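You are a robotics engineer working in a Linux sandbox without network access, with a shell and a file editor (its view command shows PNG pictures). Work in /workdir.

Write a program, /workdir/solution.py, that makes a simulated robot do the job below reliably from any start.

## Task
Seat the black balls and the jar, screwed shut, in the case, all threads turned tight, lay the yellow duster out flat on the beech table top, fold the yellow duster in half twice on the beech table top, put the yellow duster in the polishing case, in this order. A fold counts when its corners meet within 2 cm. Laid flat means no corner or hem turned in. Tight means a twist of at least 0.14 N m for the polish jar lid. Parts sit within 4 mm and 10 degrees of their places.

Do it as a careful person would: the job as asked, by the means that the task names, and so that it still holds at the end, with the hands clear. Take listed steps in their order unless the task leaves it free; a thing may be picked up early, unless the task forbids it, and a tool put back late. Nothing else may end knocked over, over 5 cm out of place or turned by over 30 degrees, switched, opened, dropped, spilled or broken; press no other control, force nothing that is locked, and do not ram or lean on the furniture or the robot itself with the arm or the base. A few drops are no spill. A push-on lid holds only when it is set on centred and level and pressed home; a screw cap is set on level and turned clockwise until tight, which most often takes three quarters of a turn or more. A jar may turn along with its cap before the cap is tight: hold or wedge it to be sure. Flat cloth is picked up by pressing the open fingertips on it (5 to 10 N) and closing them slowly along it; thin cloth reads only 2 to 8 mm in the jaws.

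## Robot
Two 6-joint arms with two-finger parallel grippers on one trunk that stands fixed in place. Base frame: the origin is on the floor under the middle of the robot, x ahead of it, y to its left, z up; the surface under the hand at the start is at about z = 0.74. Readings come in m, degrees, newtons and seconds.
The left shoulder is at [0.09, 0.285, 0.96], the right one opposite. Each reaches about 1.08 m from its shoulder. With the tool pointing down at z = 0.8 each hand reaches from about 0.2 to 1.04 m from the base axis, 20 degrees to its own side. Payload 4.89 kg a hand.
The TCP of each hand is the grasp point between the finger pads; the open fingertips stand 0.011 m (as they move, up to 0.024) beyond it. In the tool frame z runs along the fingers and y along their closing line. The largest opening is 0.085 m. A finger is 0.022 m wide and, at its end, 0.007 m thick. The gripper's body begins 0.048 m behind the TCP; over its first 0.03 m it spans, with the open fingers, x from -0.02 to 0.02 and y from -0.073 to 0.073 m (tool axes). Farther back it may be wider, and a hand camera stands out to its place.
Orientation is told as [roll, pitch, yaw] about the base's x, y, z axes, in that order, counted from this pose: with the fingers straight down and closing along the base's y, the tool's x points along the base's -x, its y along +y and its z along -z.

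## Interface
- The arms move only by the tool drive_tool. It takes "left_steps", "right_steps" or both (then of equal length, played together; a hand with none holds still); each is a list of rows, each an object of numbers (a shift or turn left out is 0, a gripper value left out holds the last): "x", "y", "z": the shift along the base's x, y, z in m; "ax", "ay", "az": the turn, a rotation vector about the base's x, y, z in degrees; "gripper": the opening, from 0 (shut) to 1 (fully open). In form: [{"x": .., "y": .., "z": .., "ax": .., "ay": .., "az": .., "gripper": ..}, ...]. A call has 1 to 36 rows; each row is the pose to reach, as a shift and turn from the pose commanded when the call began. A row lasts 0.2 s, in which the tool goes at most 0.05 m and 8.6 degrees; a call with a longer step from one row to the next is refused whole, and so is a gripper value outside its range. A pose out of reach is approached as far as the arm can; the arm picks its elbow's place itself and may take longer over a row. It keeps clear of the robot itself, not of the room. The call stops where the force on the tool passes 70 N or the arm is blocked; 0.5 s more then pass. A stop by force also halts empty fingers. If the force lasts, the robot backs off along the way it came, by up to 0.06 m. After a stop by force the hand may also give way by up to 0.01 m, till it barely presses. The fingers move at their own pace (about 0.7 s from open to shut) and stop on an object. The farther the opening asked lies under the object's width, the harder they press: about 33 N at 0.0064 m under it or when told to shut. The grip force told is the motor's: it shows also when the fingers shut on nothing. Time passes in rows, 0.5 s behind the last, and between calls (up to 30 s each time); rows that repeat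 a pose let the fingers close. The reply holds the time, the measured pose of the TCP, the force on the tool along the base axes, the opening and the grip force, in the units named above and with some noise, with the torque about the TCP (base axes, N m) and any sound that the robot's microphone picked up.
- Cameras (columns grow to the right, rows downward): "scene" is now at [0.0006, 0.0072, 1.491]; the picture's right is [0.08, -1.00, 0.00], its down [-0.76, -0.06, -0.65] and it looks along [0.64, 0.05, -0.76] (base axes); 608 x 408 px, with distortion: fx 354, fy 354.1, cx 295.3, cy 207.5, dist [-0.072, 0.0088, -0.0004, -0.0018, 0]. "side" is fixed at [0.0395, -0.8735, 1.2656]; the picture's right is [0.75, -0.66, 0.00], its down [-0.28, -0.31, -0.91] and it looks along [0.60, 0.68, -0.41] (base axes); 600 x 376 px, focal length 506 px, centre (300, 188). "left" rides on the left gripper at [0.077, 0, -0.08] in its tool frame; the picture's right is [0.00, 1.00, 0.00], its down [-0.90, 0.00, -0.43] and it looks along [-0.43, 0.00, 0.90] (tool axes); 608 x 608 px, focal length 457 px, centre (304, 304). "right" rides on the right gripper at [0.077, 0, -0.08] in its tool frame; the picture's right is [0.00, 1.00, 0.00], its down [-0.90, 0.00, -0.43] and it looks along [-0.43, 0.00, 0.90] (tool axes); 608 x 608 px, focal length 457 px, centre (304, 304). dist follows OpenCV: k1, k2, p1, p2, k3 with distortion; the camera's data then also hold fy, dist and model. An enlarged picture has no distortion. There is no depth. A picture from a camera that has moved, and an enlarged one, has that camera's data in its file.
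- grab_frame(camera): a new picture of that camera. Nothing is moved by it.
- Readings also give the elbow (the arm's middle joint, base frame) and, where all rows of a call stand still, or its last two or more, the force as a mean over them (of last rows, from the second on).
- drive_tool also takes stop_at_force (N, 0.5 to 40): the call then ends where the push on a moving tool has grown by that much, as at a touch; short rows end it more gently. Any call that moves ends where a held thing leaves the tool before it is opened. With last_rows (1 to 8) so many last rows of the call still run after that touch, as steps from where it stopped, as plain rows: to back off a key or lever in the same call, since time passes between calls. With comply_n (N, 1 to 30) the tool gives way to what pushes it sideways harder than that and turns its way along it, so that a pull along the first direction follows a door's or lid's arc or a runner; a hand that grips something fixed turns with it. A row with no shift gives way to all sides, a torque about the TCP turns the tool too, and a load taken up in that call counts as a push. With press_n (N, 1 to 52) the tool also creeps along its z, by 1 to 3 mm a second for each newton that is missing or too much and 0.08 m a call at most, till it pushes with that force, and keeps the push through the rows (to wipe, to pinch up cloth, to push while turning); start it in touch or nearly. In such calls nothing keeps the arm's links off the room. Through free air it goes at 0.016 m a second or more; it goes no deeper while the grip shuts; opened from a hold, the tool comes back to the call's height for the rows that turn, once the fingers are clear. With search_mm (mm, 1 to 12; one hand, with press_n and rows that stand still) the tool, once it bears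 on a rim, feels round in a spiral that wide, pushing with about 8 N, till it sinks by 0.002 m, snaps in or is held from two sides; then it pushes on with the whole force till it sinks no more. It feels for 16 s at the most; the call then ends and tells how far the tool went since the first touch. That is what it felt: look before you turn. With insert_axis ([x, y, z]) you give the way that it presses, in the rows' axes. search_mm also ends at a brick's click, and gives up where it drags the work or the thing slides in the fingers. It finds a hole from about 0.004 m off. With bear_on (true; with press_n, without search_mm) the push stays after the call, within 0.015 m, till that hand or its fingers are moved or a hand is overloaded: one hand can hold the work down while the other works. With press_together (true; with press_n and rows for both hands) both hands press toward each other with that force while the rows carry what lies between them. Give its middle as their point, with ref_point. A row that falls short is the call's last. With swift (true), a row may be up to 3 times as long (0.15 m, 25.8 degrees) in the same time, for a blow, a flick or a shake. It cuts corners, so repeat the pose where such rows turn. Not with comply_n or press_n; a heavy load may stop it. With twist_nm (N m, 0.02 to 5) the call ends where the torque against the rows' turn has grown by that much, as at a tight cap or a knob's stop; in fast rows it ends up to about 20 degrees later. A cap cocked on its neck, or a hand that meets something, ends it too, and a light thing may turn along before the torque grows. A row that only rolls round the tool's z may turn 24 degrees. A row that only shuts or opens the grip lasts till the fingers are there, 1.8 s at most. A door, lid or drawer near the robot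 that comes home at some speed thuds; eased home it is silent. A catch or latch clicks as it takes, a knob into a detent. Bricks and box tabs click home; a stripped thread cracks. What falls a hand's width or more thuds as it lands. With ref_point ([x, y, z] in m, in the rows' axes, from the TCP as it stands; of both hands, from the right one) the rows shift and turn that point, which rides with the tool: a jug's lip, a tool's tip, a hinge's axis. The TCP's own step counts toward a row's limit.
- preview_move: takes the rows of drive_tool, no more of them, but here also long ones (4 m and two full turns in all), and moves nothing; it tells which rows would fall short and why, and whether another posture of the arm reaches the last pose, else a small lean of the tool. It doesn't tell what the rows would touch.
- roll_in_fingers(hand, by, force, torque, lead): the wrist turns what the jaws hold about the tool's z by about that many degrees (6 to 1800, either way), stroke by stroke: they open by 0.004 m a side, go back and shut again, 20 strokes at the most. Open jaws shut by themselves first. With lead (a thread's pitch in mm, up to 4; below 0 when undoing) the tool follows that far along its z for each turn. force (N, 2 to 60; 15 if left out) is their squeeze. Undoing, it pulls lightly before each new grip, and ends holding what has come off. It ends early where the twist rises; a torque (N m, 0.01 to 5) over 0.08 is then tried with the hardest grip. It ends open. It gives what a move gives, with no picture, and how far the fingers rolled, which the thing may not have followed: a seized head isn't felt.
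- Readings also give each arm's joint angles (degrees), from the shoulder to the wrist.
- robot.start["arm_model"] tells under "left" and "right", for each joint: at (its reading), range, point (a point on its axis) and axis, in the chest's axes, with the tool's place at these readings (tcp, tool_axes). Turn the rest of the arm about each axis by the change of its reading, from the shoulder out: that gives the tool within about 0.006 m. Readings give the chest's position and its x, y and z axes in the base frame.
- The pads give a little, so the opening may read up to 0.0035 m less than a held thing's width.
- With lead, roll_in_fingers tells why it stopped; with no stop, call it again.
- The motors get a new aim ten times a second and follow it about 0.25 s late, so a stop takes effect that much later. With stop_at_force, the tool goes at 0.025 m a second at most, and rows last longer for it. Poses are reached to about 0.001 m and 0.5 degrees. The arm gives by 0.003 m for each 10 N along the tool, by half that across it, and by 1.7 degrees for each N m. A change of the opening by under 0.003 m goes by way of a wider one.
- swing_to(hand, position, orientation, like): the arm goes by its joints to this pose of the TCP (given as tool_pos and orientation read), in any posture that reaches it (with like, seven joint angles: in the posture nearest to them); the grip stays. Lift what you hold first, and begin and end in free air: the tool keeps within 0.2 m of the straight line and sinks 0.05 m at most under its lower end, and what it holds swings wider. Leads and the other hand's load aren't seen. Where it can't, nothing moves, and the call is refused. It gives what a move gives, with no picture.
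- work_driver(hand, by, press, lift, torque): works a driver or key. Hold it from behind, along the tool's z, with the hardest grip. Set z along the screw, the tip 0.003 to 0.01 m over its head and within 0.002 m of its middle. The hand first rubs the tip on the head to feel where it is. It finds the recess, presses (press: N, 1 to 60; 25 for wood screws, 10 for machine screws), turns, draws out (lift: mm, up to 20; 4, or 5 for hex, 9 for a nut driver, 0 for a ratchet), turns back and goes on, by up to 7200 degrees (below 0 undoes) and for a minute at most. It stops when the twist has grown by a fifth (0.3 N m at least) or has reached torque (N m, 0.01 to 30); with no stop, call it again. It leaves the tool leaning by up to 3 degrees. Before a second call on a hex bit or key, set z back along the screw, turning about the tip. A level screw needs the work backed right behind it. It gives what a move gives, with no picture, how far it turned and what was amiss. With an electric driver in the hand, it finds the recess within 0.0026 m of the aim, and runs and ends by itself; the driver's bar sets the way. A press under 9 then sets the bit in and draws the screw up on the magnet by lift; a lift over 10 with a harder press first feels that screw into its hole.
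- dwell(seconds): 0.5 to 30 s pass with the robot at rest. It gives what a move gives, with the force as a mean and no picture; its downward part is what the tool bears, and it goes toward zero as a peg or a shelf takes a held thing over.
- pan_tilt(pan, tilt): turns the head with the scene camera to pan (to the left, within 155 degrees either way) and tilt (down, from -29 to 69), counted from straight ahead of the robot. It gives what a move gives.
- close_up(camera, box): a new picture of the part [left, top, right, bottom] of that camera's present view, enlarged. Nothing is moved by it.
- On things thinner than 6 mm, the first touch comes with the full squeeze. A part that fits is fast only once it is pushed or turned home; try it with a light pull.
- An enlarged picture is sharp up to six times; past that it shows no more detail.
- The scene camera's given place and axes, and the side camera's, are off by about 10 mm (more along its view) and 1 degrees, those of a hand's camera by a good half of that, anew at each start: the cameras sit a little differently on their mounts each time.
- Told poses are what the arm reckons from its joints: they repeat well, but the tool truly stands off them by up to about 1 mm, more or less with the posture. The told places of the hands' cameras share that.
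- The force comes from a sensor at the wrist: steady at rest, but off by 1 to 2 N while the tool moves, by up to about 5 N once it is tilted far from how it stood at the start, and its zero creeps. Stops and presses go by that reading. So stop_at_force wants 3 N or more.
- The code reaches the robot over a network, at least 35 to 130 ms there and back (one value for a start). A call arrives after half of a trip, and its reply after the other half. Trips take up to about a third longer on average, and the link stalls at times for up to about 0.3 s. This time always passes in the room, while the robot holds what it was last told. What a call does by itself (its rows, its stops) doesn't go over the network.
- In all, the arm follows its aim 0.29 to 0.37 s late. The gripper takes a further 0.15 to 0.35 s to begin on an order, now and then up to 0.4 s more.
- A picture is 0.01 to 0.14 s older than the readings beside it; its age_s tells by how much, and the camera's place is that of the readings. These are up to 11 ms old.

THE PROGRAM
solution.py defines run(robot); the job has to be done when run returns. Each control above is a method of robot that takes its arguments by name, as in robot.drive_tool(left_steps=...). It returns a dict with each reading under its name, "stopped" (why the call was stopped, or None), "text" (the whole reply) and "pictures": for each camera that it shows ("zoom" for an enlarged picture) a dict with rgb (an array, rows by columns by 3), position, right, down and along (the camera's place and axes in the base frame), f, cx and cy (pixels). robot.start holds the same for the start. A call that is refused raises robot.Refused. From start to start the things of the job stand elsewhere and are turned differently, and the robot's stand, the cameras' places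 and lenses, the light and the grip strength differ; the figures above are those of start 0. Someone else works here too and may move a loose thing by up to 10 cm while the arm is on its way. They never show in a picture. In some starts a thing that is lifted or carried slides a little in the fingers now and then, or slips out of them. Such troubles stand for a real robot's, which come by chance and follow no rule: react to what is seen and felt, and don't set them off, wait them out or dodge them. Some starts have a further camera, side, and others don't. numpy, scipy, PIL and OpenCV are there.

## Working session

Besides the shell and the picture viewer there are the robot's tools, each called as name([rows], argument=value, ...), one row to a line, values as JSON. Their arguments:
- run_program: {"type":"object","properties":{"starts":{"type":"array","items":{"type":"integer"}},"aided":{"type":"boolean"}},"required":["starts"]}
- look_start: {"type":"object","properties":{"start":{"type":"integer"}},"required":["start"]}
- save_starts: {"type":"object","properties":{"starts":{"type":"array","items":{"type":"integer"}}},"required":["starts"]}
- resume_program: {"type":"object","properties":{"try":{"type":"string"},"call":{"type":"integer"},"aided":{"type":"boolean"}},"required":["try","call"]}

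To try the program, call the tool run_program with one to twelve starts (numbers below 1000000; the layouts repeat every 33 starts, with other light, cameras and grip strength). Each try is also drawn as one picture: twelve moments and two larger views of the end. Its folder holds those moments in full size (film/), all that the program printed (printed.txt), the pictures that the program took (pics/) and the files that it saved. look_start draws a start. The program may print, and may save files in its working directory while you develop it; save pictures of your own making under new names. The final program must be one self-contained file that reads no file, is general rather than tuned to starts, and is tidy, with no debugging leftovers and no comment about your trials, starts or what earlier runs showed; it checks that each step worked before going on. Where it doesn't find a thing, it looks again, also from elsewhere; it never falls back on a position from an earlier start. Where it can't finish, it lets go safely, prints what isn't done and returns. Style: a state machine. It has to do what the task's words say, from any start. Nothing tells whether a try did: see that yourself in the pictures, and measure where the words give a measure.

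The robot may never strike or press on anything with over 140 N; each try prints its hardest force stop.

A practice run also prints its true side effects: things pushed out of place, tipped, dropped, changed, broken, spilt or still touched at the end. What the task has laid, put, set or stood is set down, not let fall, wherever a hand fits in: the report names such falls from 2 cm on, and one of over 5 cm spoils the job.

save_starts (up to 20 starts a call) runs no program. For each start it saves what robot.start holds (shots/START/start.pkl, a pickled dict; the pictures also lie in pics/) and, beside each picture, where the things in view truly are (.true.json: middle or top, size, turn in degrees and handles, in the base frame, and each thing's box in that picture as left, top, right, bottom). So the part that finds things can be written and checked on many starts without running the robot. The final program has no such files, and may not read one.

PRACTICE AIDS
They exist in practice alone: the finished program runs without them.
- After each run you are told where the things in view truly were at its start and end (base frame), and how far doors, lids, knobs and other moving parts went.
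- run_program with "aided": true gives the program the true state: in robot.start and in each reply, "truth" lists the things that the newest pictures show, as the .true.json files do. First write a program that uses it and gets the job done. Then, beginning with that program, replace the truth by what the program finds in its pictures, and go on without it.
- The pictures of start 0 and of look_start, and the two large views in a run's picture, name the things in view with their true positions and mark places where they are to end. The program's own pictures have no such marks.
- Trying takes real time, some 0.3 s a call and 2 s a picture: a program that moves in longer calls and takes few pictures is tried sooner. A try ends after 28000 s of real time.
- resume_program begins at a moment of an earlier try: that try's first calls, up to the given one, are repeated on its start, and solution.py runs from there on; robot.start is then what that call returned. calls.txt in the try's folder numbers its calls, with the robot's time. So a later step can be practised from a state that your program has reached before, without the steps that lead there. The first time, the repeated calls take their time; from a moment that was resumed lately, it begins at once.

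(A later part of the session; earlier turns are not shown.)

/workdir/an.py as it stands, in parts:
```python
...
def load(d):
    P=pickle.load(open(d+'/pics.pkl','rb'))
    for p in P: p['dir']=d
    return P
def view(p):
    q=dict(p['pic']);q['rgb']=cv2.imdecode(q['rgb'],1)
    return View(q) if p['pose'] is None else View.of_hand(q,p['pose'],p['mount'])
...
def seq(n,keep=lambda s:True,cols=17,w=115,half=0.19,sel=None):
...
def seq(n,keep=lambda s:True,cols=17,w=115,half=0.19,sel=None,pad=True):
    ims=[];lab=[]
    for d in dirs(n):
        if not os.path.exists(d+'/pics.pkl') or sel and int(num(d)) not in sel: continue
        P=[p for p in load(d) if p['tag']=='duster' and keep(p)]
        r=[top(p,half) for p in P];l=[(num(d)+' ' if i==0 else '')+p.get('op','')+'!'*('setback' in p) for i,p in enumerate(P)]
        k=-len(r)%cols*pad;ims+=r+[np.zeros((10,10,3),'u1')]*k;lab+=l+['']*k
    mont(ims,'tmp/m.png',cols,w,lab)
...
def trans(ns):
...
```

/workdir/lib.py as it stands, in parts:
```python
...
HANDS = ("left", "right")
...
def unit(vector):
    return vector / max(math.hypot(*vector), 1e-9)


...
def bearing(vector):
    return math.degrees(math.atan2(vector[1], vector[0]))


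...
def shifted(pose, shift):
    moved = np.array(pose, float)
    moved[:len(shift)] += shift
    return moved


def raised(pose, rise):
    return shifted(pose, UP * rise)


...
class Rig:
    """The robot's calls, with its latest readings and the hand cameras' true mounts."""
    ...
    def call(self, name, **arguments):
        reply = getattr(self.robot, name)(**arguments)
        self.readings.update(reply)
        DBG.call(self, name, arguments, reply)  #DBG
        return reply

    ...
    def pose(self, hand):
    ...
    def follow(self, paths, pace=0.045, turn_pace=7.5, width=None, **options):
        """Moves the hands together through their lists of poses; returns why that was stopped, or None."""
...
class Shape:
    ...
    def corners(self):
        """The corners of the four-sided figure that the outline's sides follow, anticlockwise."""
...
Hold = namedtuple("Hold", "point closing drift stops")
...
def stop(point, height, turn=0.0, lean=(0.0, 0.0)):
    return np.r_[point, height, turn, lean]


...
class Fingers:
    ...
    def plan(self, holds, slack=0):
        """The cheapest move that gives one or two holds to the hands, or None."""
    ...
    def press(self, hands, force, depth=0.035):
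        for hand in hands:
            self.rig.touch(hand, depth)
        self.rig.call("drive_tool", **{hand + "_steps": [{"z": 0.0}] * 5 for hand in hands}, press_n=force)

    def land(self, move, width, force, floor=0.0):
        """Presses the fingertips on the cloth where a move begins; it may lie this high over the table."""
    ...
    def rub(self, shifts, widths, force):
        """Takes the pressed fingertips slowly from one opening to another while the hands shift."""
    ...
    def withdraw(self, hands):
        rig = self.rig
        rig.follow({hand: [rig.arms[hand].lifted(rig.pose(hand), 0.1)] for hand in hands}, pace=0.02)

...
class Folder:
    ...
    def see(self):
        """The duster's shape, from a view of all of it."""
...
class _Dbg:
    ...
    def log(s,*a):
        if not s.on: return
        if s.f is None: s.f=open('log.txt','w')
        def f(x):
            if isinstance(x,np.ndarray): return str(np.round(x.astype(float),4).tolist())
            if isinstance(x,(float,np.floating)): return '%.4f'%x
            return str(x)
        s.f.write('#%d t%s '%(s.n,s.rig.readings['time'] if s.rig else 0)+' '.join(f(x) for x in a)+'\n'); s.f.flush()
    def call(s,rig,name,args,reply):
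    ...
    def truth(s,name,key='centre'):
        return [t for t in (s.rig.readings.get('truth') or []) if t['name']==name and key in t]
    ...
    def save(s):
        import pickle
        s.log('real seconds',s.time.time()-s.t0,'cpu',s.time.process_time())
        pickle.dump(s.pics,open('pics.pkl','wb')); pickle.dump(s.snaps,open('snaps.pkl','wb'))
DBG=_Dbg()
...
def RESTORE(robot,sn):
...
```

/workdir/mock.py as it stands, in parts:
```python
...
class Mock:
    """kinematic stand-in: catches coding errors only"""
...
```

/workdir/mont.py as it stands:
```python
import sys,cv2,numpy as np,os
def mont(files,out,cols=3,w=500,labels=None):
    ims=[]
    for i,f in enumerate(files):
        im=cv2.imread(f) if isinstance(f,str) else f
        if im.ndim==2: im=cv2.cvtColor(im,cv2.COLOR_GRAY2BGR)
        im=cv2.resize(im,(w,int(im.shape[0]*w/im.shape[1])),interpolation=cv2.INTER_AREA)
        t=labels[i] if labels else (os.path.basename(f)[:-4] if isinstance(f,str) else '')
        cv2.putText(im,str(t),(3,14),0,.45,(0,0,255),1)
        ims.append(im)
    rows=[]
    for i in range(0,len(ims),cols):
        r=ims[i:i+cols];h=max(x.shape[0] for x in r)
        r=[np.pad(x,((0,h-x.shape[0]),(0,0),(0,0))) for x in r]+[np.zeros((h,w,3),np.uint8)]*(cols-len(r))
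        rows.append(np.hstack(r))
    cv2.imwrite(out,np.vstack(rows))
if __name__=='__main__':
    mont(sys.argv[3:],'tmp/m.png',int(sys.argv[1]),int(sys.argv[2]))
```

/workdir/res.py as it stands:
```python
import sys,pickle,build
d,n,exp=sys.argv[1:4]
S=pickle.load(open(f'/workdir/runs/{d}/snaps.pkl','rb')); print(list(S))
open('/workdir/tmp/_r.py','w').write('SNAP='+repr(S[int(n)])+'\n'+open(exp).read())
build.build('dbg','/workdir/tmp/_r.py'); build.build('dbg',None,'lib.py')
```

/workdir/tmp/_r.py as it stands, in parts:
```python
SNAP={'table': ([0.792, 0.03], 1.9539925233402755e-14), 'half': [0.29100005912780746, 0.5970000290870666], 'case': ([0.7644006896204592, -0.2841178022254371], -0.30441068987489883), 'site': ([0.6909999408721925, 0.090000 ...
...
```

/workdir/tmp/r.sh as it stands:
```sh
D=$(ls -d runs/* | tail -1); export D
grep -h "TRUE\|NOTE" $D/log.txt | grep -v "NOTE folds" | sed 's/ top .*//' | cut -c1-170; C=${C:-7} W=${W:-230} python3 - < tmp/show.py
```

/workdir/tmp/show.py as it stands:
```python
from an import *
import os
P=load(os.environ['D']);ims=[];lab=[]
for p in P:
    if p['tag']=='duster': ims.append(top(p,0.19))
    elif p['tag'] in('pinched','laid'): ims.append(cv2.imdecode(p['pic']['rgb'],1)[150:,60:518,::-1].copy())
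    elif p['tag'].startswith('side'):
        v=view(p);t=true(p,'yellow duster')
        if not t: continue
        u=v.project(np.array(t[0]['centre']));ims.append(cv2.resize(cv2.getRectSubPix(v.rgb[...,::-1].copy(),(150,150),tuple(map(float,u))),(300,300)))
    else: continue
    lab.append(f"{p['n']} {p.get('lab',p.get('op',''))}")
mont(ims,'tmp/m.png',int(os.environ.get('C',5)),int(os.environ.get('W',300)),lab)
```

View /workdir/tmp/m.png

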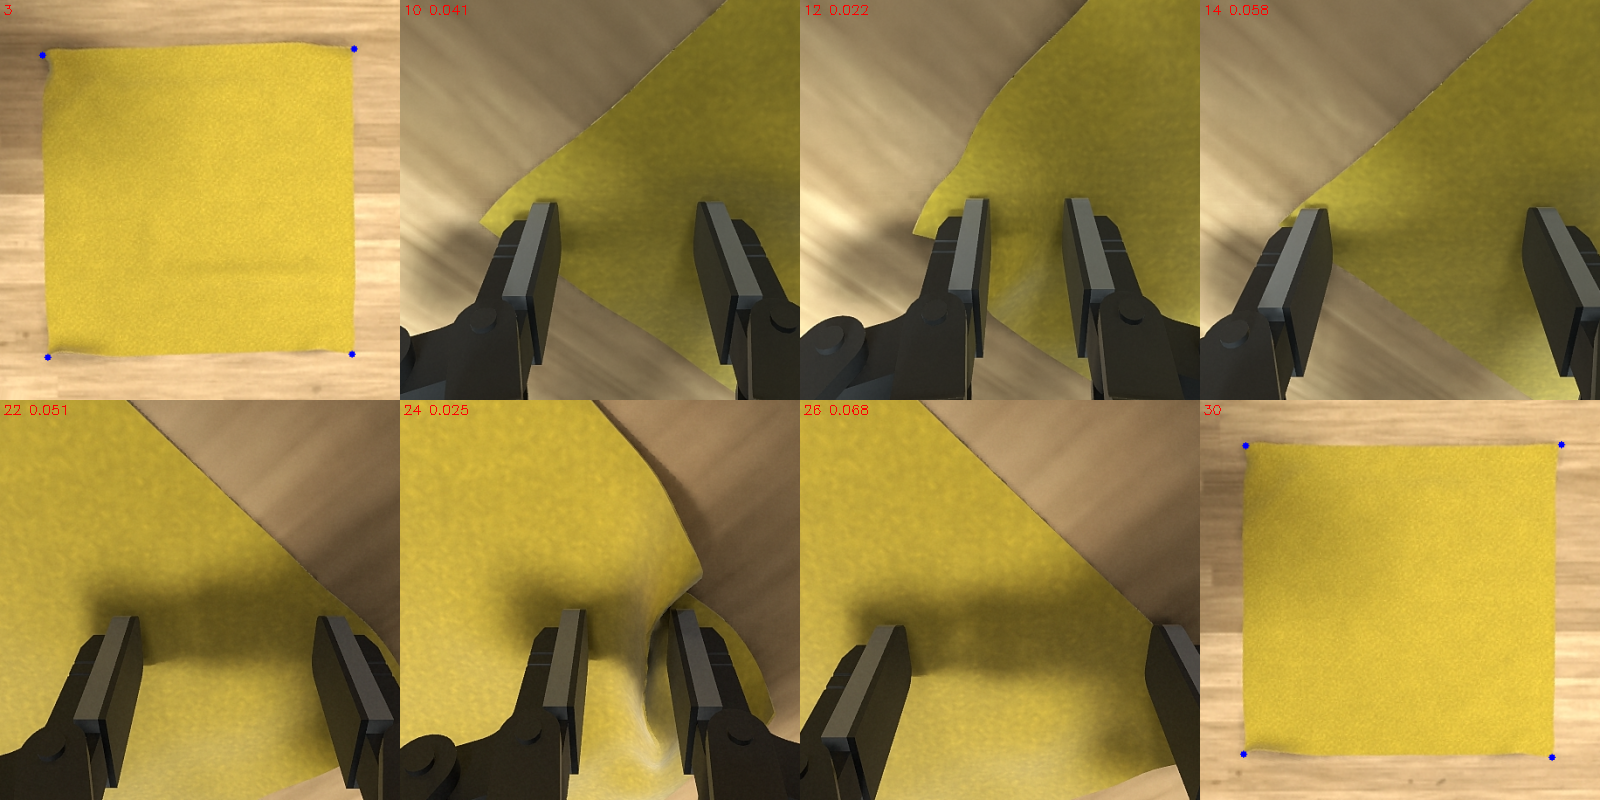

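```bash
cd /workdir && cat > exp/e22.py <<'E'
def iron(F,corner,inward,reach,span,tip,least,force=5):
    rig=F.rig; pin=corner+.3*inward; start=corner+(reach+span/2)*inward; end=corner+(tip+span/2)*inward
    move=F.plan([Hold(pin,bearing(-inward),0.0,[stop(pin,.0)]),Hold(start,bearing(-inward),0.0,[stop(corner,.0)])],slack=0)
    (p,pr),(h,route)=move.routes.items()
    F.land(move,span,force); out=-inward
    rig.call('drive_tool',**{p+'_steps':[{'z':0.}]*4},press_n=20,bear_on=True)
    rig.follow({h:[shifted(rig.pose(h),end-start)]},pace=.006,press_n=force); DBG.pic(h,'laid')
    F.rub({h:out*(least-span)/2},(span,least),force); DBG.pic(h,'laid')
    F.rub({h:out*((span-least)/2+.015)},(least,span),force)
    F.withdraw(HANDS)
def run(robot):
    rig,b,f=RESTORE(robot,SNAP); F=f.fingers
    try:
        sh=f.see(); K=np.array(DBG.truth('yellow duster')[0]['own_corners']); C=sh.corners()
        for k,v in zip(K[np.argsort(-K[:,2])],[(.036,.009,.014),(.045,.009,.02),(.03,.009,.012)]):
            c=C[cdist([k[:2]],C).argmin()]; DBG.log('NOTE',k,c)
            iron(F,c,unit(sh.centre-c),.045,*v)
        f.see()
    finally: DBG.save()
E
python3 res.py 018_start78 182 exp/e22.py
```

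```text
[110, 125, 144, 163, 182, 200, 216, 238]
```

resume_program(try="018_start78", call=182, aided=true)

```text
start 78: the program ran to its end; ended at 453 s after 44 calls; force stops 0; side effects: none; picture: runs/032_start78/film.png
truly, at the start (base frame, m): polish jar middle [0.708, -0.464, 0.763], turned -115.0 degrees; black ball middle [0.599, -0.207, 0.746], turned -95.0 degrees; black ball middle [0.578, -0.326, 0.751], turned -79.0 degrees; polish jar lid middle [0.672, -0.104, 0.746], turned -151.0 degrees; yellow duster middle [0.776, 0.351, 0.762], its own corners [[0.786, 0.357, 0.74], [0.767, 0.25, 0.742], [0.723, 0.362, 0.765], [0.825, 0.466, 0.741]], 23% lying open; beech table top top [0.793, 0.03, 0.74], turned 90.0 degrees; polishing case top [0.729, -0.285, 0.745], turned -90.0 degrees; ball rest middle [0.571, -0.306, 0.744], turned 23.0 degrees; polishing case middle [0.763, -0.285, 0.75], turned -90.0 degrees
truly, at the end (base frame, m): polish jar middle [0.856, -0.285, 0.767], turned -92.0 degrees; black ball middle [0.599, -0.207, 0.746], turned -95.0 degrees; black ball middle [0.578, -0.326, 0.751], turned -79.0 degrees; polish jar lid middle [0.856, -0.285, 0.788], turned 105.0 degrees; yellow duster middle [0.711, 0.109, 0.741], its own corners [[0.865, -0.035, 0.749], [0.837, 0.256, 0.751], [0.561, 0.254, 0.745], [0.571, -0.026, 0.741]], 92% lying open; beech table top top [0.793, 0.03, 0.74], turned 90.0 degrees; polishing case top [0.73, -0.285, 0.745], turned -90.0 degrees; ball rest middle [0.571, -0.306, 0.744], turned 23.0 degrees
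```

```bash
cd /workdir; C=4 W=400 bash tmp/r.sh
```

```text
#3 t373.5 TRUE seen [[0.837, -0.05, 0.753], [0.832, 0.24, 0.752], [0.55, 0.236, 0.748], [0.551, -0.052, 0.741]] open 0.9800
#3 t373.5 NOTE [0.837, -0.05, 0.753] [0.8493, -0.0518]
#11 t389.5 TRUE laid [[0.852, -0.071, 0.755], [0.837, 0.216, 0.753], [0.557, 0.233, 0.751], [0.577, -0.055, 0.741]] open 0.9100
#13 t393.3 TRUE laid [[0.841, -0.057, 0.754], [0.838, 0.216, 0.752], [0.556, 0.233, 0.751], [0.575, -0.056, 0.741]] open 0.9000
#15 t398.2 NOTE [0.832, 0.24, 0.752] [0.8404, 0.2428]
#23 t413.1 TRUE laid [[0.862, -0.048, 0.75], [0.856, 0.243, 0.754], [0.573, 0.241, 0.743], [0.572, -0.053, 0.741]] open 0.9700
#25 t416.6 TRUE laid [[0.862, -0.046, 0.751], [0.836, 0.225, 0.754], [0.573, 0.241, 0.744], [0.572, -0.053, 0.741]] open 0.9600
#27 t420.9 NOTE [0.55, 0.236, 0.748] [0.549, 0.239]
#35 t435.1 TRUE laid [[0.864, -0.036, 0.749], [0.843, 0.255, 0.751], [0.56, 0.266, 0.741], [0.57, -0.026, 0.741]] open 0.9600
#37 t438.9 TRUE laid [[0.864, -0.036, 0.749], [0.841, 0.255, 0.751], [0.559, 0.253, 0.747], [0.57, -0.026, 0.741]] open 0.9400
#43 t452.6 TRUE seen [[0.865, -0.035, 0.749], [0.837, 0.256, 0.751], [0.561, 0.254, 0.745], [0.571, -0.026, 0.741]] open 0.9200
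```

View /workdir/tmp/m.png

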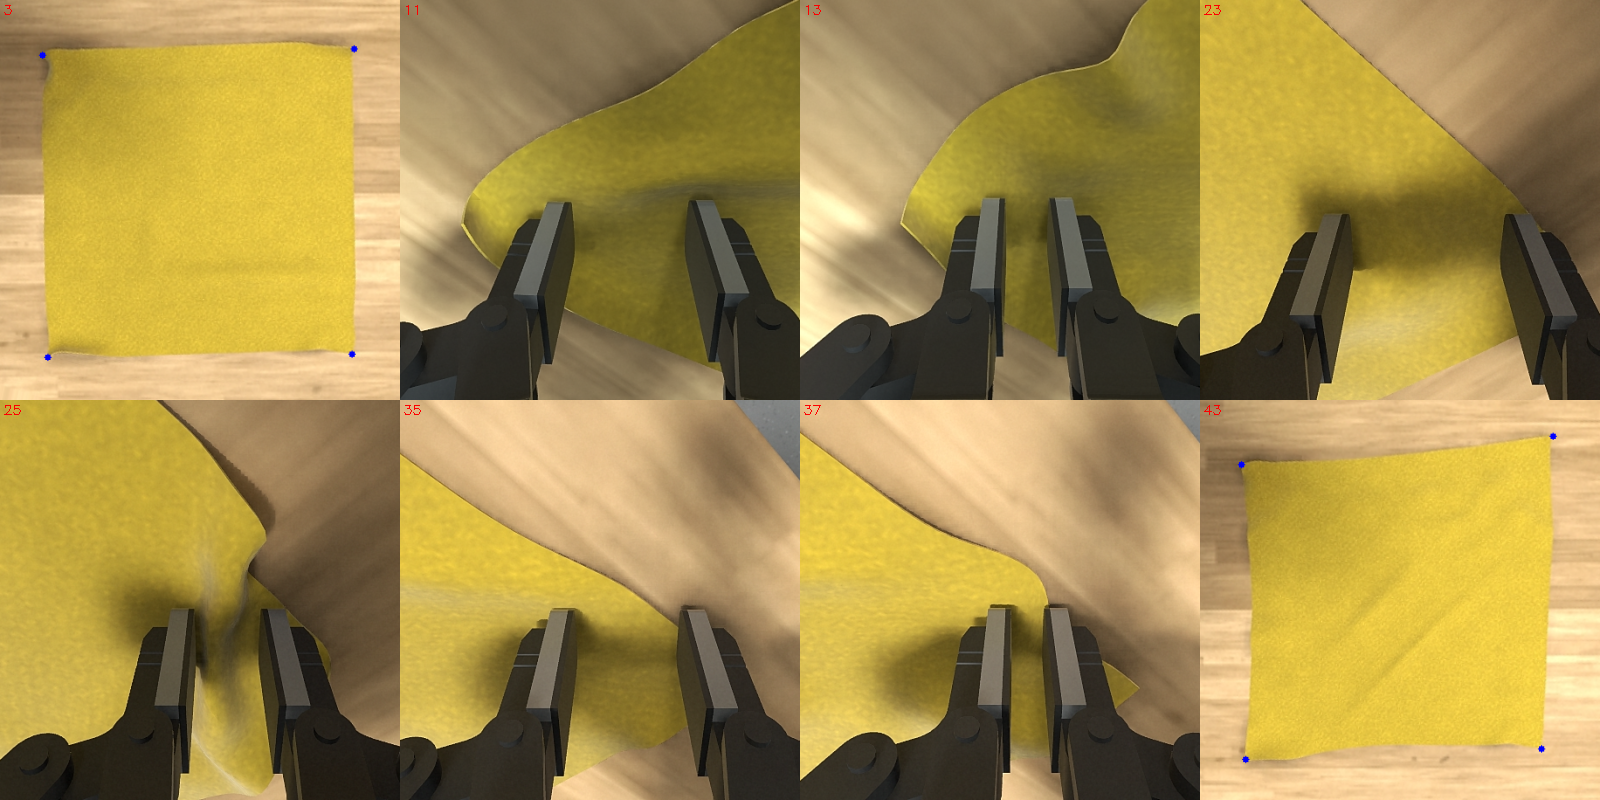

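```bash
cd /workdir && cat > exp/e22.py <<'E'
def iron(F,corner,inward,reach,span,tip,least,force=8):
    rig=F.rig; start=corner+(reach+span/2)*inward; end=corner+(tip+span/2)*inward
    move=F.plan([Hold(start,bearing(-inward),0.0,[stop(corner,.0)])],slack=0)
    (h,route),=move.routes.items()
    F.land(move,span,3); out=-inward; p=raised(rig.pose(h),.0025)
    rig.follow({h:[p,p,shifted(p,end-start)]},pace=.006); DBG.pic(h,'laid')
    F.press([h],force)
    F.rub({h:out*(least-span)/2},(span,least),force); DBG.pic(h,'laid')
    F.rub({h:out*((span-least)/2+.004)},(least,span+.004),force)
    F.withdraw([h]); DBG.pic(h,'laid')
def run(robot):
    rig,b,f=RESTORE(robot,SNAP); F=f.fingers
    try:
        sh=f.see(); K=np.array(DBG.truth('yellow duster')[0]['own_corners']); C=sh.corners()
        for k,v in zip(K[np.argsort(-K[:,2])],[(.036,.009,.014),(.045,.009,.02),(.03,.009,.012)]):
            c=C[cdist([k[:2]],C).argmin()]; DBG.log('NOTE',k,c)
            iron(F,c,unit(sh.centre-c),.045,*v)
        f.see()
    finally: DBG.save()
E
python3 res.py 018_start78 182 exp/e22.py
```

```text
[110, 125, 144, 163, 182, 200, 216, 238]
```

resume_program(try="018_start78", call=182, aided=true)

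```text
start 78: the program ran to its end; ended at 478 s after 50 calls; force stops 0; side effects: none; picture: runs/033_start78/film.png
truly, at the start (base frame, m): polish jar middle [0.708, -0.464, 0.763], turned -115.0 degrees; black ball middle [0.599, -0.207, 0.746], turned -95.0 degrees; black ball middle [0.578, -0.326, 0.751], turned -79.0 degrees; polish jar lid middle [0.672, -0.104, 0.746], turned -151.0 degrees; yellow duster middle [0.776, 0.351, 0.762], its own corners [[0.786, 0.357, 0.74], [0.767, 0.25, 0.742], [0.723, 0.362, 0.765], [0.825, 0.466, 0.741]], 23% lying open; beech table top top [0.793, 0.03, 0.74], turned 90.0 degrees; polishing case top [0.729, -0.285, 0.745], turned -90.0 degrees; ball rest middle [0.571, -0.306, 0.744], turned 23.0 degrees; polishing case middle [0.763, -0.285, 0.75], turned -90.0 degrees
truly, at the end (base frame, m): polish jar middle [0.856, -0.285, 0.767], turned -92.0 degrees; black ball middle [0.599, -0.207, 0.746], turned -95.0 degrees; black ball middle [0.578, -0.326, 0.751], turned -79.0 degrees; polish jar lid middle [0.856, -0.285, 0.788], turned 105.0 degrees; yellow duster middle [0.718, 0.111, 0.741], its own corners [[0.866, -0.035, 0.749], [0.859, 0.259, 0.75], [0.572, 0.249, 0.745], [0.572, -0.037, 0.741]], 100% lying open; beech table top top [0.793, 0.03, 0.74], turned 90.0 degrees; polishing case top [0.73, -0.285, 0.745], turned -90.0 degrees; ball rest middle [0.571, -0.306, 0.744], turned 23.0 degrees
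```

```bash
cd /workdir; C=4 W=400 bash tmp/r.sh
```

```text
#3 t373.8 TRUE seen [[0.837, -0.05, 0.753], [0.832, 0.24, 0.752], [0.55, 0.236, 0.748], [0.551, -0.052, 0.741]] open 0.9800
#3 t373.8 NOTE [0.837, -0.05, 0.753] [0.8489, -0.0516]
#10 t389.8 TRUE laid [[0.846, -0.052, 0.74], [0.832, 0.24, 0.752], [0.55, 0.236, 0.748], [0.551, -0.052, 0.741]] open 0.9800
#14 t396.3 TRUE laid [[0.831, -0.036, 0.74], [0.835, 0.238, 0.753], [0.553, 0.235, 0.748], [0.553, -0.055, 0.741]] open 0.9600
#17 t401.0 TRUE laid [[0.847, -0.055, 0.748], [0.835, 0.238, 0.753], [0.553, 0.235, 0.748], [0.553, -0.055, 0.741]] open 0.9800
#17 t401.0 NOTE [0.832, 0.24, 0.752] [0.8404, 0.2427]
#24 t417.6 TRUE laid [[0.859, -0.043, 0.748], [0.853, 0.254, 0.75], [0.563, 0.246, 0.747], [0.565, -0.045, 0.741]] open 1.0000
#28 t423.9 TRUE laid [[0.861, -0.041, 0.748], [0.837, 0.236, 0.749], [0.565, 0.248, 0.747], [0.567, -0.043, 0.741]] open 0.9700
#31 t428.6 TRUE laid [[0.867, -0.036, 0.748], [0.859, 0.259, 0.75], [0.57, 0.253, 0.747], [0.573, -0.038, 0.741]] open 1.0000
#31 t428.6 NOTE [0.55, 0.236, 0.748] [0.5491, 0.2392]
#38 t445.5 TRUE laid [[0.867, -0.036, 0.748], [0.859, 0.259, 0.75], [0.569, 0.255, 0.741], [0.573, -0.038, 0.741]] open 1.0000
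#42 t462.8 TRUE laid [[0.866, -0.035, 0.749], [0.859, 0.259, 0.75], [0.576, 0.237, 0.76], [0.572, -0.036, 0.741]] open 1.0000
#45 t467.4 TRUE laid [[0.866, -0.035, 0.749], [0.859, 0.259, 0.75], [0.572, 0.249, 0.745], [0.572, -0.037, 0.741]] open 1.0000
#49 t477.8 TRUE seen [[0.866, -0.035, 0.749], [0.859, 0.259, 0.75], [0.572, 0.249, 0.745], [0.572, -0.037, 0.741]] open 1.0000
```

View /workdir/tmp/m.png

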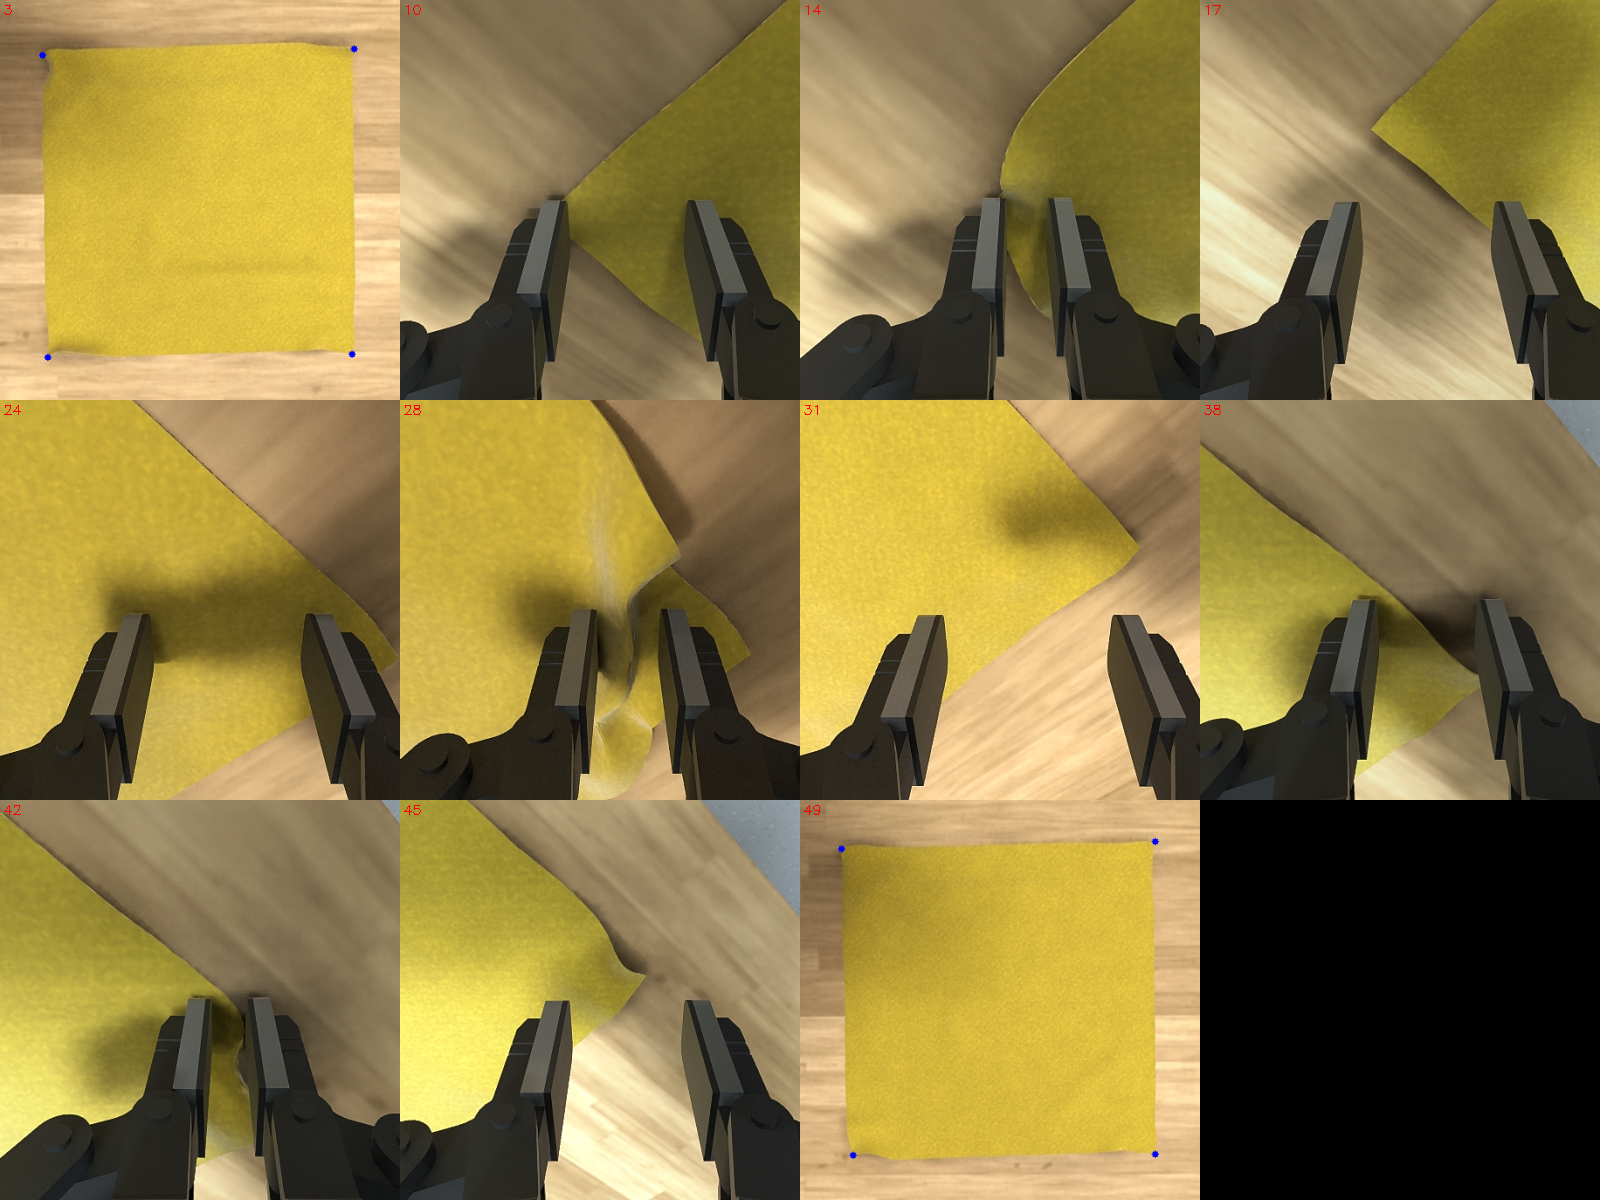

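```bash
cd /workdir
python3 -c "
from an import *
seq(30,cols=13,w=148,sel=[49,69,71,74],keep=lambda p:p['cover']<.93,pad=False)
"
```

```text
(no output)
```

View /workdir/tmp/m.png

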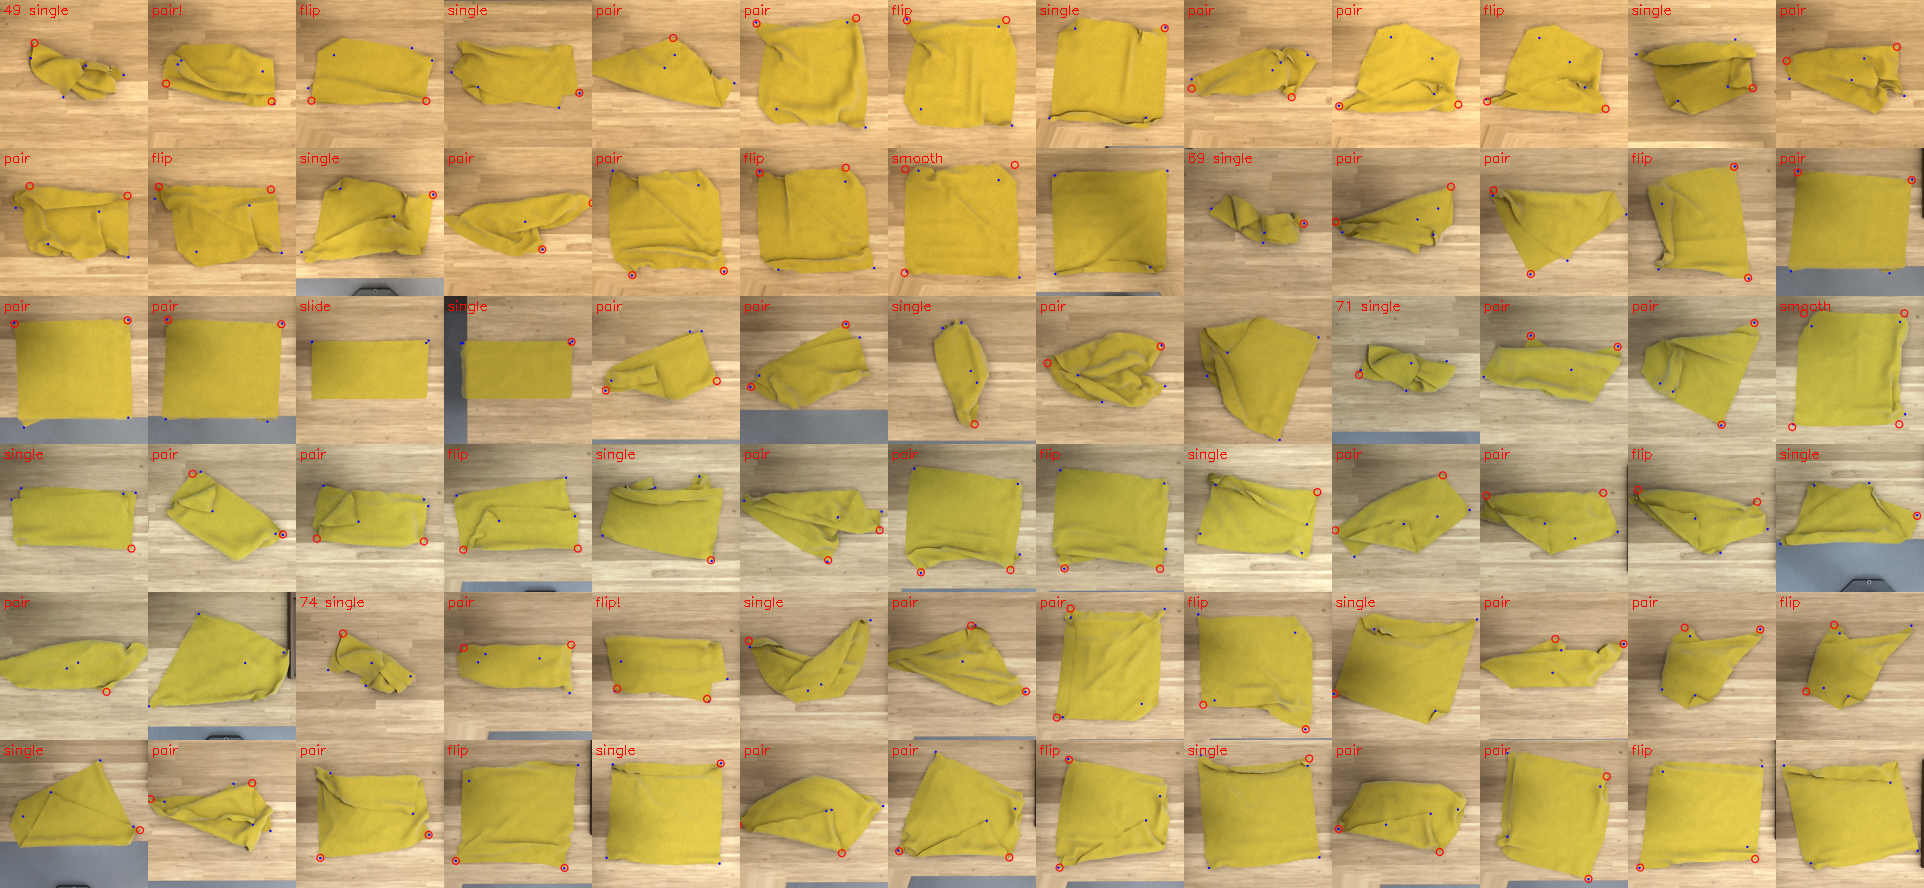

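```bash
cd /workdir && grep -l variant exp/*.py old/* 2>/dev/null; grep -h -A12 "VARIANTS *=\|variant=" exp/e1[0-3].py | head -30 | cut -c1-260; python3 - <<'E'
from an import *
for n in (14,15,16,17,18,30):
    try: R=trans([n])
    except Exception as e: print(n,e); continue
    for k,v in sorted(R.items()):
        if k[0] not in('smooth','flip') and not k[0].endswith('f'): print(n,k,sorted(b for a,b in v))
E
```

```text
exp/e14.py
30 ('pair', False) [(1, 0), (2, 1), (5, 0), (7, 0), (7, 5), (7, 12), (8, 0), (10, 12), (11, 12), (12, 11), (12, 14), (13, 0), (13, 2), (13, 3), (13, 12), (13, 21), (15, 12), (18, 14), (19, 0), (24, -1), (30, -1), (34, 22), (38, 0), (38, 0)]
30 ('pair', True) [(1, 0), (1, 0), (1, 4), (2, 0), (2, 1), (2, 1), (3, 0), (3, 1), (5, 0), (5, 0), (6, 3), (7, 0), (7, 0), (8, 4), (8, 11), (10, 0), (12, 0), (12, 0), (12, 0), (16, 0), (21, 0), (28, 0), (30, 0), (33, 1)]
```

```bash
cd /workdir && cat tmp/d.py; grep -v "grab_frame\|dwell" runs/030_start64/log.txt | sed -n 18,60p | cut -c1-250; python3 - <<'E'
from an import *
from mock import Mock
a=Rig(Mock(0)).arms['left']; print(vars(a))
E
```

```text
from an import *
from mock import Mock
import time,lib
for s in (0,31,10,17,23,13,20,6,3):
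    k=lib._K[s]; ang=-45*(s==10); tb=Frame(k[2:],ang); cs=tb.to_base([-.03,-.315])
    rig=Rig(Mock(s));b=Bench(rig);f=Folder(b);b.table=tb;b.half=np.array([.287,.595]);b.case=Frame(cs,ang);rig.facing=ang
    f.site=f.choose_site();f.place=f.site.origin;C=f.site.to_base(rectangle(.146));o=[s]
    def do(g,C):
        DBG.seen={}; f.place=C.mean(0)
        try: g(Shape(resampled(C,.001)))
        except Setback as e: o.append(str(e))
        o.append('%s:%.1f'%(DBG.seen.get('op'),DBG.seen.get('cost') or 0)); return DBG.seen.get('op')
    do(f.fold_once,C); br=f.choose_brink(); m=f.turn_over_plan(br,.265); o+=[tb.to_local(br.origin).round(2),list(m.routes),round(m.cost,3)]
    while do(f.fold_twice,Frame(f.place,f.site.angle+f.spine).to_base(rectangle(np.array([.073,.146]))))=='slide' and len(o)<14: pass
    while do(f.stow,Frame(f.place,f.spine).to_base(rectangle(.073)))=='slide' and len(o)<16: pass
    print(*o)
#35 t56.7   . drive_tool {'left_steps': 10} l [0.7429, 0.0991, 1.1885] [-14.8, 0.1, -0.0] w 0.0852 g 0.1000 F [0.0, 0.9, -0.6] Tz -0.0100 
#38 t61.6   . drive_tool {'left_steps': 15} l [0.483, 0.5739, 1.0908] [37.0, -0.1, 0.2] w 0.0852 g 0.0000 F [0.1, -0.1, -0.4] Tz 0.0000 
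#39 t64.7   . drive_tool {'right_steps': 12} r [0.7412, -0.2477, 1.1887] [3.3, 0.1, 0.1] w 0.0852 g 0.1000 F [-0.7, 0.1, 0.0] Tz 0.0100 
#41 t65.8 case [0.913, -0.1835] 0.6384 0.5077
#41 t65.8 STATE BALLS
#42 t69.6   . drive_tool {'right_steps': 11} r [0.9657, -0.1856, 0.9085] [6.5, 9.8, 1.0] w 0.0852 g 0.2000 F [-1.1, -0.5, -0.2] Tz 0.0200 
#44 t70.6 case [0.9141, -0.1855] 0.6701 0.6907
#45 t74.2   . drive_tool {'right_steps': 9} r [0.6918, -0.1976, 0.9099] [7.7, 0.1, 0.0] w 0.0852 g 0.0000 F [-0.1, -0.4, 0.4] Tz 0.0100 
#47 t75.3 grasp ball [0.6859, -0.1971, 0.0] right -29.3299 0.6701 22 0.0000 0.0163
#48 t79.0   . drive_tool {'right_steps': 8} r [0.6783, -0.1928, 0.8288] [-29.5, 19.0, -10.6] w 0.0288 g 0.1000 F [-0.2, 0.3, 0.0] Tz -0.0100 
#49 t79.0 hover [0.6858, -0.1969, 0.0]
#50 t80.3   . drive_tool {'right_steps': 2} r [0.6783, -0.193, 0.7982] [-29.4, 19.0, -10.6] w 0.0288 g 0.1000 F [-0.6, 0.0, -0.3] Tz 0.0100 
#51 t82.6   . drive_tool {'right_steps': 8, 'stop_at_force': 5} r [0.6772, -0.1921, 0.7677] [-28.8, 19.4, -10.9] w 0.0288 g 0.1000 F [0.3, -0.2, -0.3] Tz -0.0100 
#52 t85.0   . drive_tool {'right_steps': 4} r [0.6773, -0.1921, 0.7677] [-28.9, 19.6, -10.9] w 0.0124 g 25.9000 F [-0.4, 0.3, -0.3] Tz -0.0100 
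#54 t92.4   . drive_tool {'right_steps': 31} r [0.9966, -0.1143, 0.7941] [0.3, 22.1, -0.1] w 0.0124 g 25.6000 F [-0.4, -0.2, 0.3] Tz 0.0000 
#55 t92.4 slide [0.0, 1.0] 0.7459
#56 t94.5   . drive_tool {'right_steps': 6, 'stop_at_force': 4.0} r [0.9966, -0.1143, 0.7778] [0.3, 22.1, -0.1] w 0.0124 g 26.0000 F [-0.2, 0.1, -0.1] Tz 0.0000 
#57 t96.4   . drive_tool {'right_steps': 2} r [0.9965, -0.1143, 0.7778] [0.8, 22.1, 0.1] w 0.0272 g 0.0000 F [-1.0, 0.2, -0.3] Tz 0.0000 
#58 t97.7   . drive_tool {'right_steps': 3} r [0.9963, -0.1143, 0.8178] [0.8, 22.1, 0.1] w 0.0272 g 0.2000 F [-0.5, -0.2, 0.0] Tz 0.0000 
#58 t97.7 STATE BALLS
#59 t99.4   . drive_tool {'right_steps': 5} r [0.9682, -0.1869, 0.9095] [6.0, 9.8, 1.1] w 0.0848 g 0.1000 F [-0.2, 0.3, -0.1] Tz 0.0000 
#61 t100.5 case [0.8989, -0.1717] 3.8866 0.0844
#62 t104.9   . drive_tool {'right_steps': 17} r [0.4823, -0.574, 1.0898] [-37.3, -0.1, 0.1] w 0.0848 g 0.0000 F [0.0, 0.6, 0.1] Tz 0.0000 
#63 t107.6   . drive_tool {'left_steps': 10} l [0.7533, 0.4423, 1.1888] [13.3, -0.4, -0.2] w 0.0852 g 0.1000 F [-0.7, 0.1, -0.7] Tz -0.0100 
#66 t111.5   . drive_tool {'left_steps': 10} l [0.7556, 0.1176, 1.1896] [-13.6, 0.1, -0.2] w 0.0852 g 0.1000 F [-0.4, 0.6, -0.2] Tz -0.0200 
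#69 t116.4   . drive_tool {'left_steps': 15} l [0.4832, 0.5744, 1.0898] [37.4, -0.3, 0.1] w 0.0852 g 0.0000 F [-0.5, -0.2, -0.2] Tz 0.0000 
#70 t119.6   . drive_tool {'right_steps': 12} r [0.7539, -0.2341, 1.1893] [4.1, -0.0, 0.1] w 0.0848 g 0.0000 F [-0.6, -0.2, 0.2] Tz 0.0100 
#72 t120.6 case [1.0903, -0.1793] -12.5297 0.4314
#73 t124.4   . drive_tool {'right_steps': 12} r [1.0714, -0.2036, 0.8812] [4.7, 36.0, 3.0] w 0.0848 g 0.2000 F [-0.9, 0.0, -0.3] Tz -0.0200 
#75 t125.5 case [1.0926, -0.1834] -12.2290 0.7153
#76 t130.7   . drive_tool {'right_steps': 19} r [0.4824, -0.574, 1.0899] [-37.2, 0.0, 0.0] w 0.0848 g 0.2000 F [-0.1, -0.3, 0.2] Tz -0.0100 
#77 t134.8   . drive_tool {'left_steps': 16} l [0.7613, 0.0704, 0.9101] [-16.6, 0.0, -0.2] w 0.0852 g 0.1000 F [-0.3, -0.1, -0.2] Tz 0.0000 
#79 t135.9 NOTE setback the ball is out of reach
#79 t135.9 STATE BALLS
#80 t140.5   . drive_tool {'left_steps': 16} l [0.4829, 0.573, 1.0895] [37.2, 0.0, 0.0] w 0.0852 g 0.0000 F [-0.1, 0.1, -0.3] Tz 0.0000 
#81 t145.1   . drive_tool {'right_steps': 19} r [1.0729, -0.2071, 0.8807] [4.2, 35.6, 2.7] w 0.0848 g 0.1000 F [-0.8, 0.7, -0.1] Tz -0.0600 
#83 t146.1 case [1.0921, -0.1837] -12.2454 0.7071
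#84 t151.4   . drive_tool {'right_steps': 19} r [0.4826, -0.5731, 1.0895] [-37.1, 0.4, -0.0] w 0.0848 g 0.1000 F [0.0, 1.0, 0.2] Tz 0.0000 
#85 t155.3   . drive_tool {'left_steps': 16} l [0.7616, 0.0708, 0.9105] [-16.7, -0.0, -0.1] w 0.0852 g 0.1000 F [-0.3, 0.3, -0.5] Tz 0.0100 
#87 t156.4 NOTE setback the ball is out of reach
#87 t156.4 STATE BALLS
#88 t160.9   . drive_tool {'left_steps': 16} l [0.4825, 0.5736, 1.09] [37.2, 0.1, -0.0] w 0.0852 g 0.1000 F [-0.1, -0.1, -0.3] Tz -0.0100 
#89 t165.5   . drive_tool {'right_steps': 19} r [1.0721, -0.2074, 0.8813] [4.2, 35.8, 2.8] w 0.0848 g 0.2000 F [-0.5, 0.2, 0.4] Tz -0.0400 
{'base': array([0.06  , 0.4201, 0.9601]), 'upper': np.float64(0.425041378777811), 'fore': np.float64(0.39210253837457165), 'inset': np.float64(-0.13402773), 'knuckle': np.float64(0.09997080000000001), 'tool': np.float64(0.24206081)}
```

```bash
cd /workdir && grep -B2 -A8 variant exp/e14.py | cut -c1-240 | head -50; python3 - <<'E'
from an import *
P=load('runs/030_start64'); ims=[];lab=[]
for p in P:
    if 44<=p['n']<=75:
        print(p['n'],p['tag'],[(t['name'][:12],t.get('centre'),t.get('turn')) for t in p['truth'] if 'centre' in t and t['name'] in('polishing case','polish jar','black ball')])
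        if p['n']<62 or p['n']==72: ims.append(view(p).rgb[...,::-1].copy()); lab.append(p['n'])
mont(ims,'tmp/m.png',4,380,lab)
for n in range(8,19):
    try: R=trans([n])
    except Exception as e: continue
    for k,v in sorted(R.items()):
        if k[0] not in('smooth','flip') and not k[0].endswith('f') and k[1]: print(n,k,sorted(b for a,b in v))
E
```

```text
                    continue
            if flat and i>=10: break
            v=order.pop(); P.update(V[v]); P['stretch']=bool(rng.integers(2)); P['flip']=v in 'EFS' and rng.random()<.35; DBG.note(variant=v); smoothed=False
            tr(lambda:f.spread(sh))
        else: return
        P['tilt']=[0,47,25][S%3]; P['stow']=[0.05,0.065][S%2]; DBG.log('NOTE',P)
        tr(lambda:f.fold(sh)); sh=see('f1'); tr(lambda:f.fold(sh)); sh=see('f2')
        tray=b.case.to_base(TRAY_AT); w=-b.case.axes[1]
        tr(lambda:f.slide(box_around(sh.outline,f.spine)[0],Frame(tray-0.22*w,bearing(w)))); sh=see('f3')
        tr(lambda:f.drag_in(*box_around(sh.outline,f.spine))); see('in')
    finally: DBG.save()
44 case [('polish jar', [0.706, -0.131, 0.763], None), ('black ball', [0.685, -0.198, 0.746], None), ('black ball', [0.759, 0.073, 0.746], None), ('polishing ca', [0.913, -0.185, 0.75], None)]
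47 find ball [('polish jar', [0.706, -0.131, 0.763], None), ('black ball', [0.685, -0.198, 0.746], None), ('black ball', [0.759, 0.073, 0.746], None), ('polishing ca', [0.913, -0.185, 0.75], None)]
49 hover ball [('polish jar', [0.733, -0.175, 0.763], None), ('black ball', [0.685, -0.198, 0.746], None), ('black ball', [0.759, 0.073, 0.746], None), ('polishing ca', [0.913, -0.185, 0.75], None)]
53 held ball [('polish jar', [0.733, -0.175, 0.763], None), ('black ball', [0.685, -0.197, 0.746], None), ('black ball', [0.759, 0.073, 0.746], None), ('polishing ca', [0.913, -0.185, 0.75], None)]
55 brought ball [('polish jar', [0.92, -0.116, 0.763], None), ('black ball', [1.006, -0.114, 0.772], None), ('black ball', [0.759, 0.073, 0.746], None), ('polishing ca', [1.091, -0.183, 0.75], None)]
61 case [('polish jar', [0.92, -0.116, 0.763], None), ('black ball', [1.006, -0.114, 0.751], None), ('black ball', [0.759, 0.073, 0.746], None), ('polishing ca', [1.091, -0.183, 0.75], None)]
65  [('polish jar', [0.92, -0.116, 0.763], None), ('black ball', [1.006, -0.114, 0.751], None)]
68  [('polish jar', [0.92, -0.116, 0.763], None), ('black ball', [1.006, -0.114, 0.751], None), ('black ball', [0.759, 0.073, 0.746], None)]
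72  [('polish jar', [0.92, -0.116, 0.763], None), ('black ball', [1.006, -0.114, 0.751], None), ('black ball', [0.759, 0.073, 0.746], None)]
75 case [('polish jar', [0.92, -0.116, 0.763], None), ('black ball', [1.006, -0.114, 0.751], None), ('black ball', [0.759, 0.073, 0.746], None), ('polishing ca', [1.091, -0.183, 0.75], None)]
```

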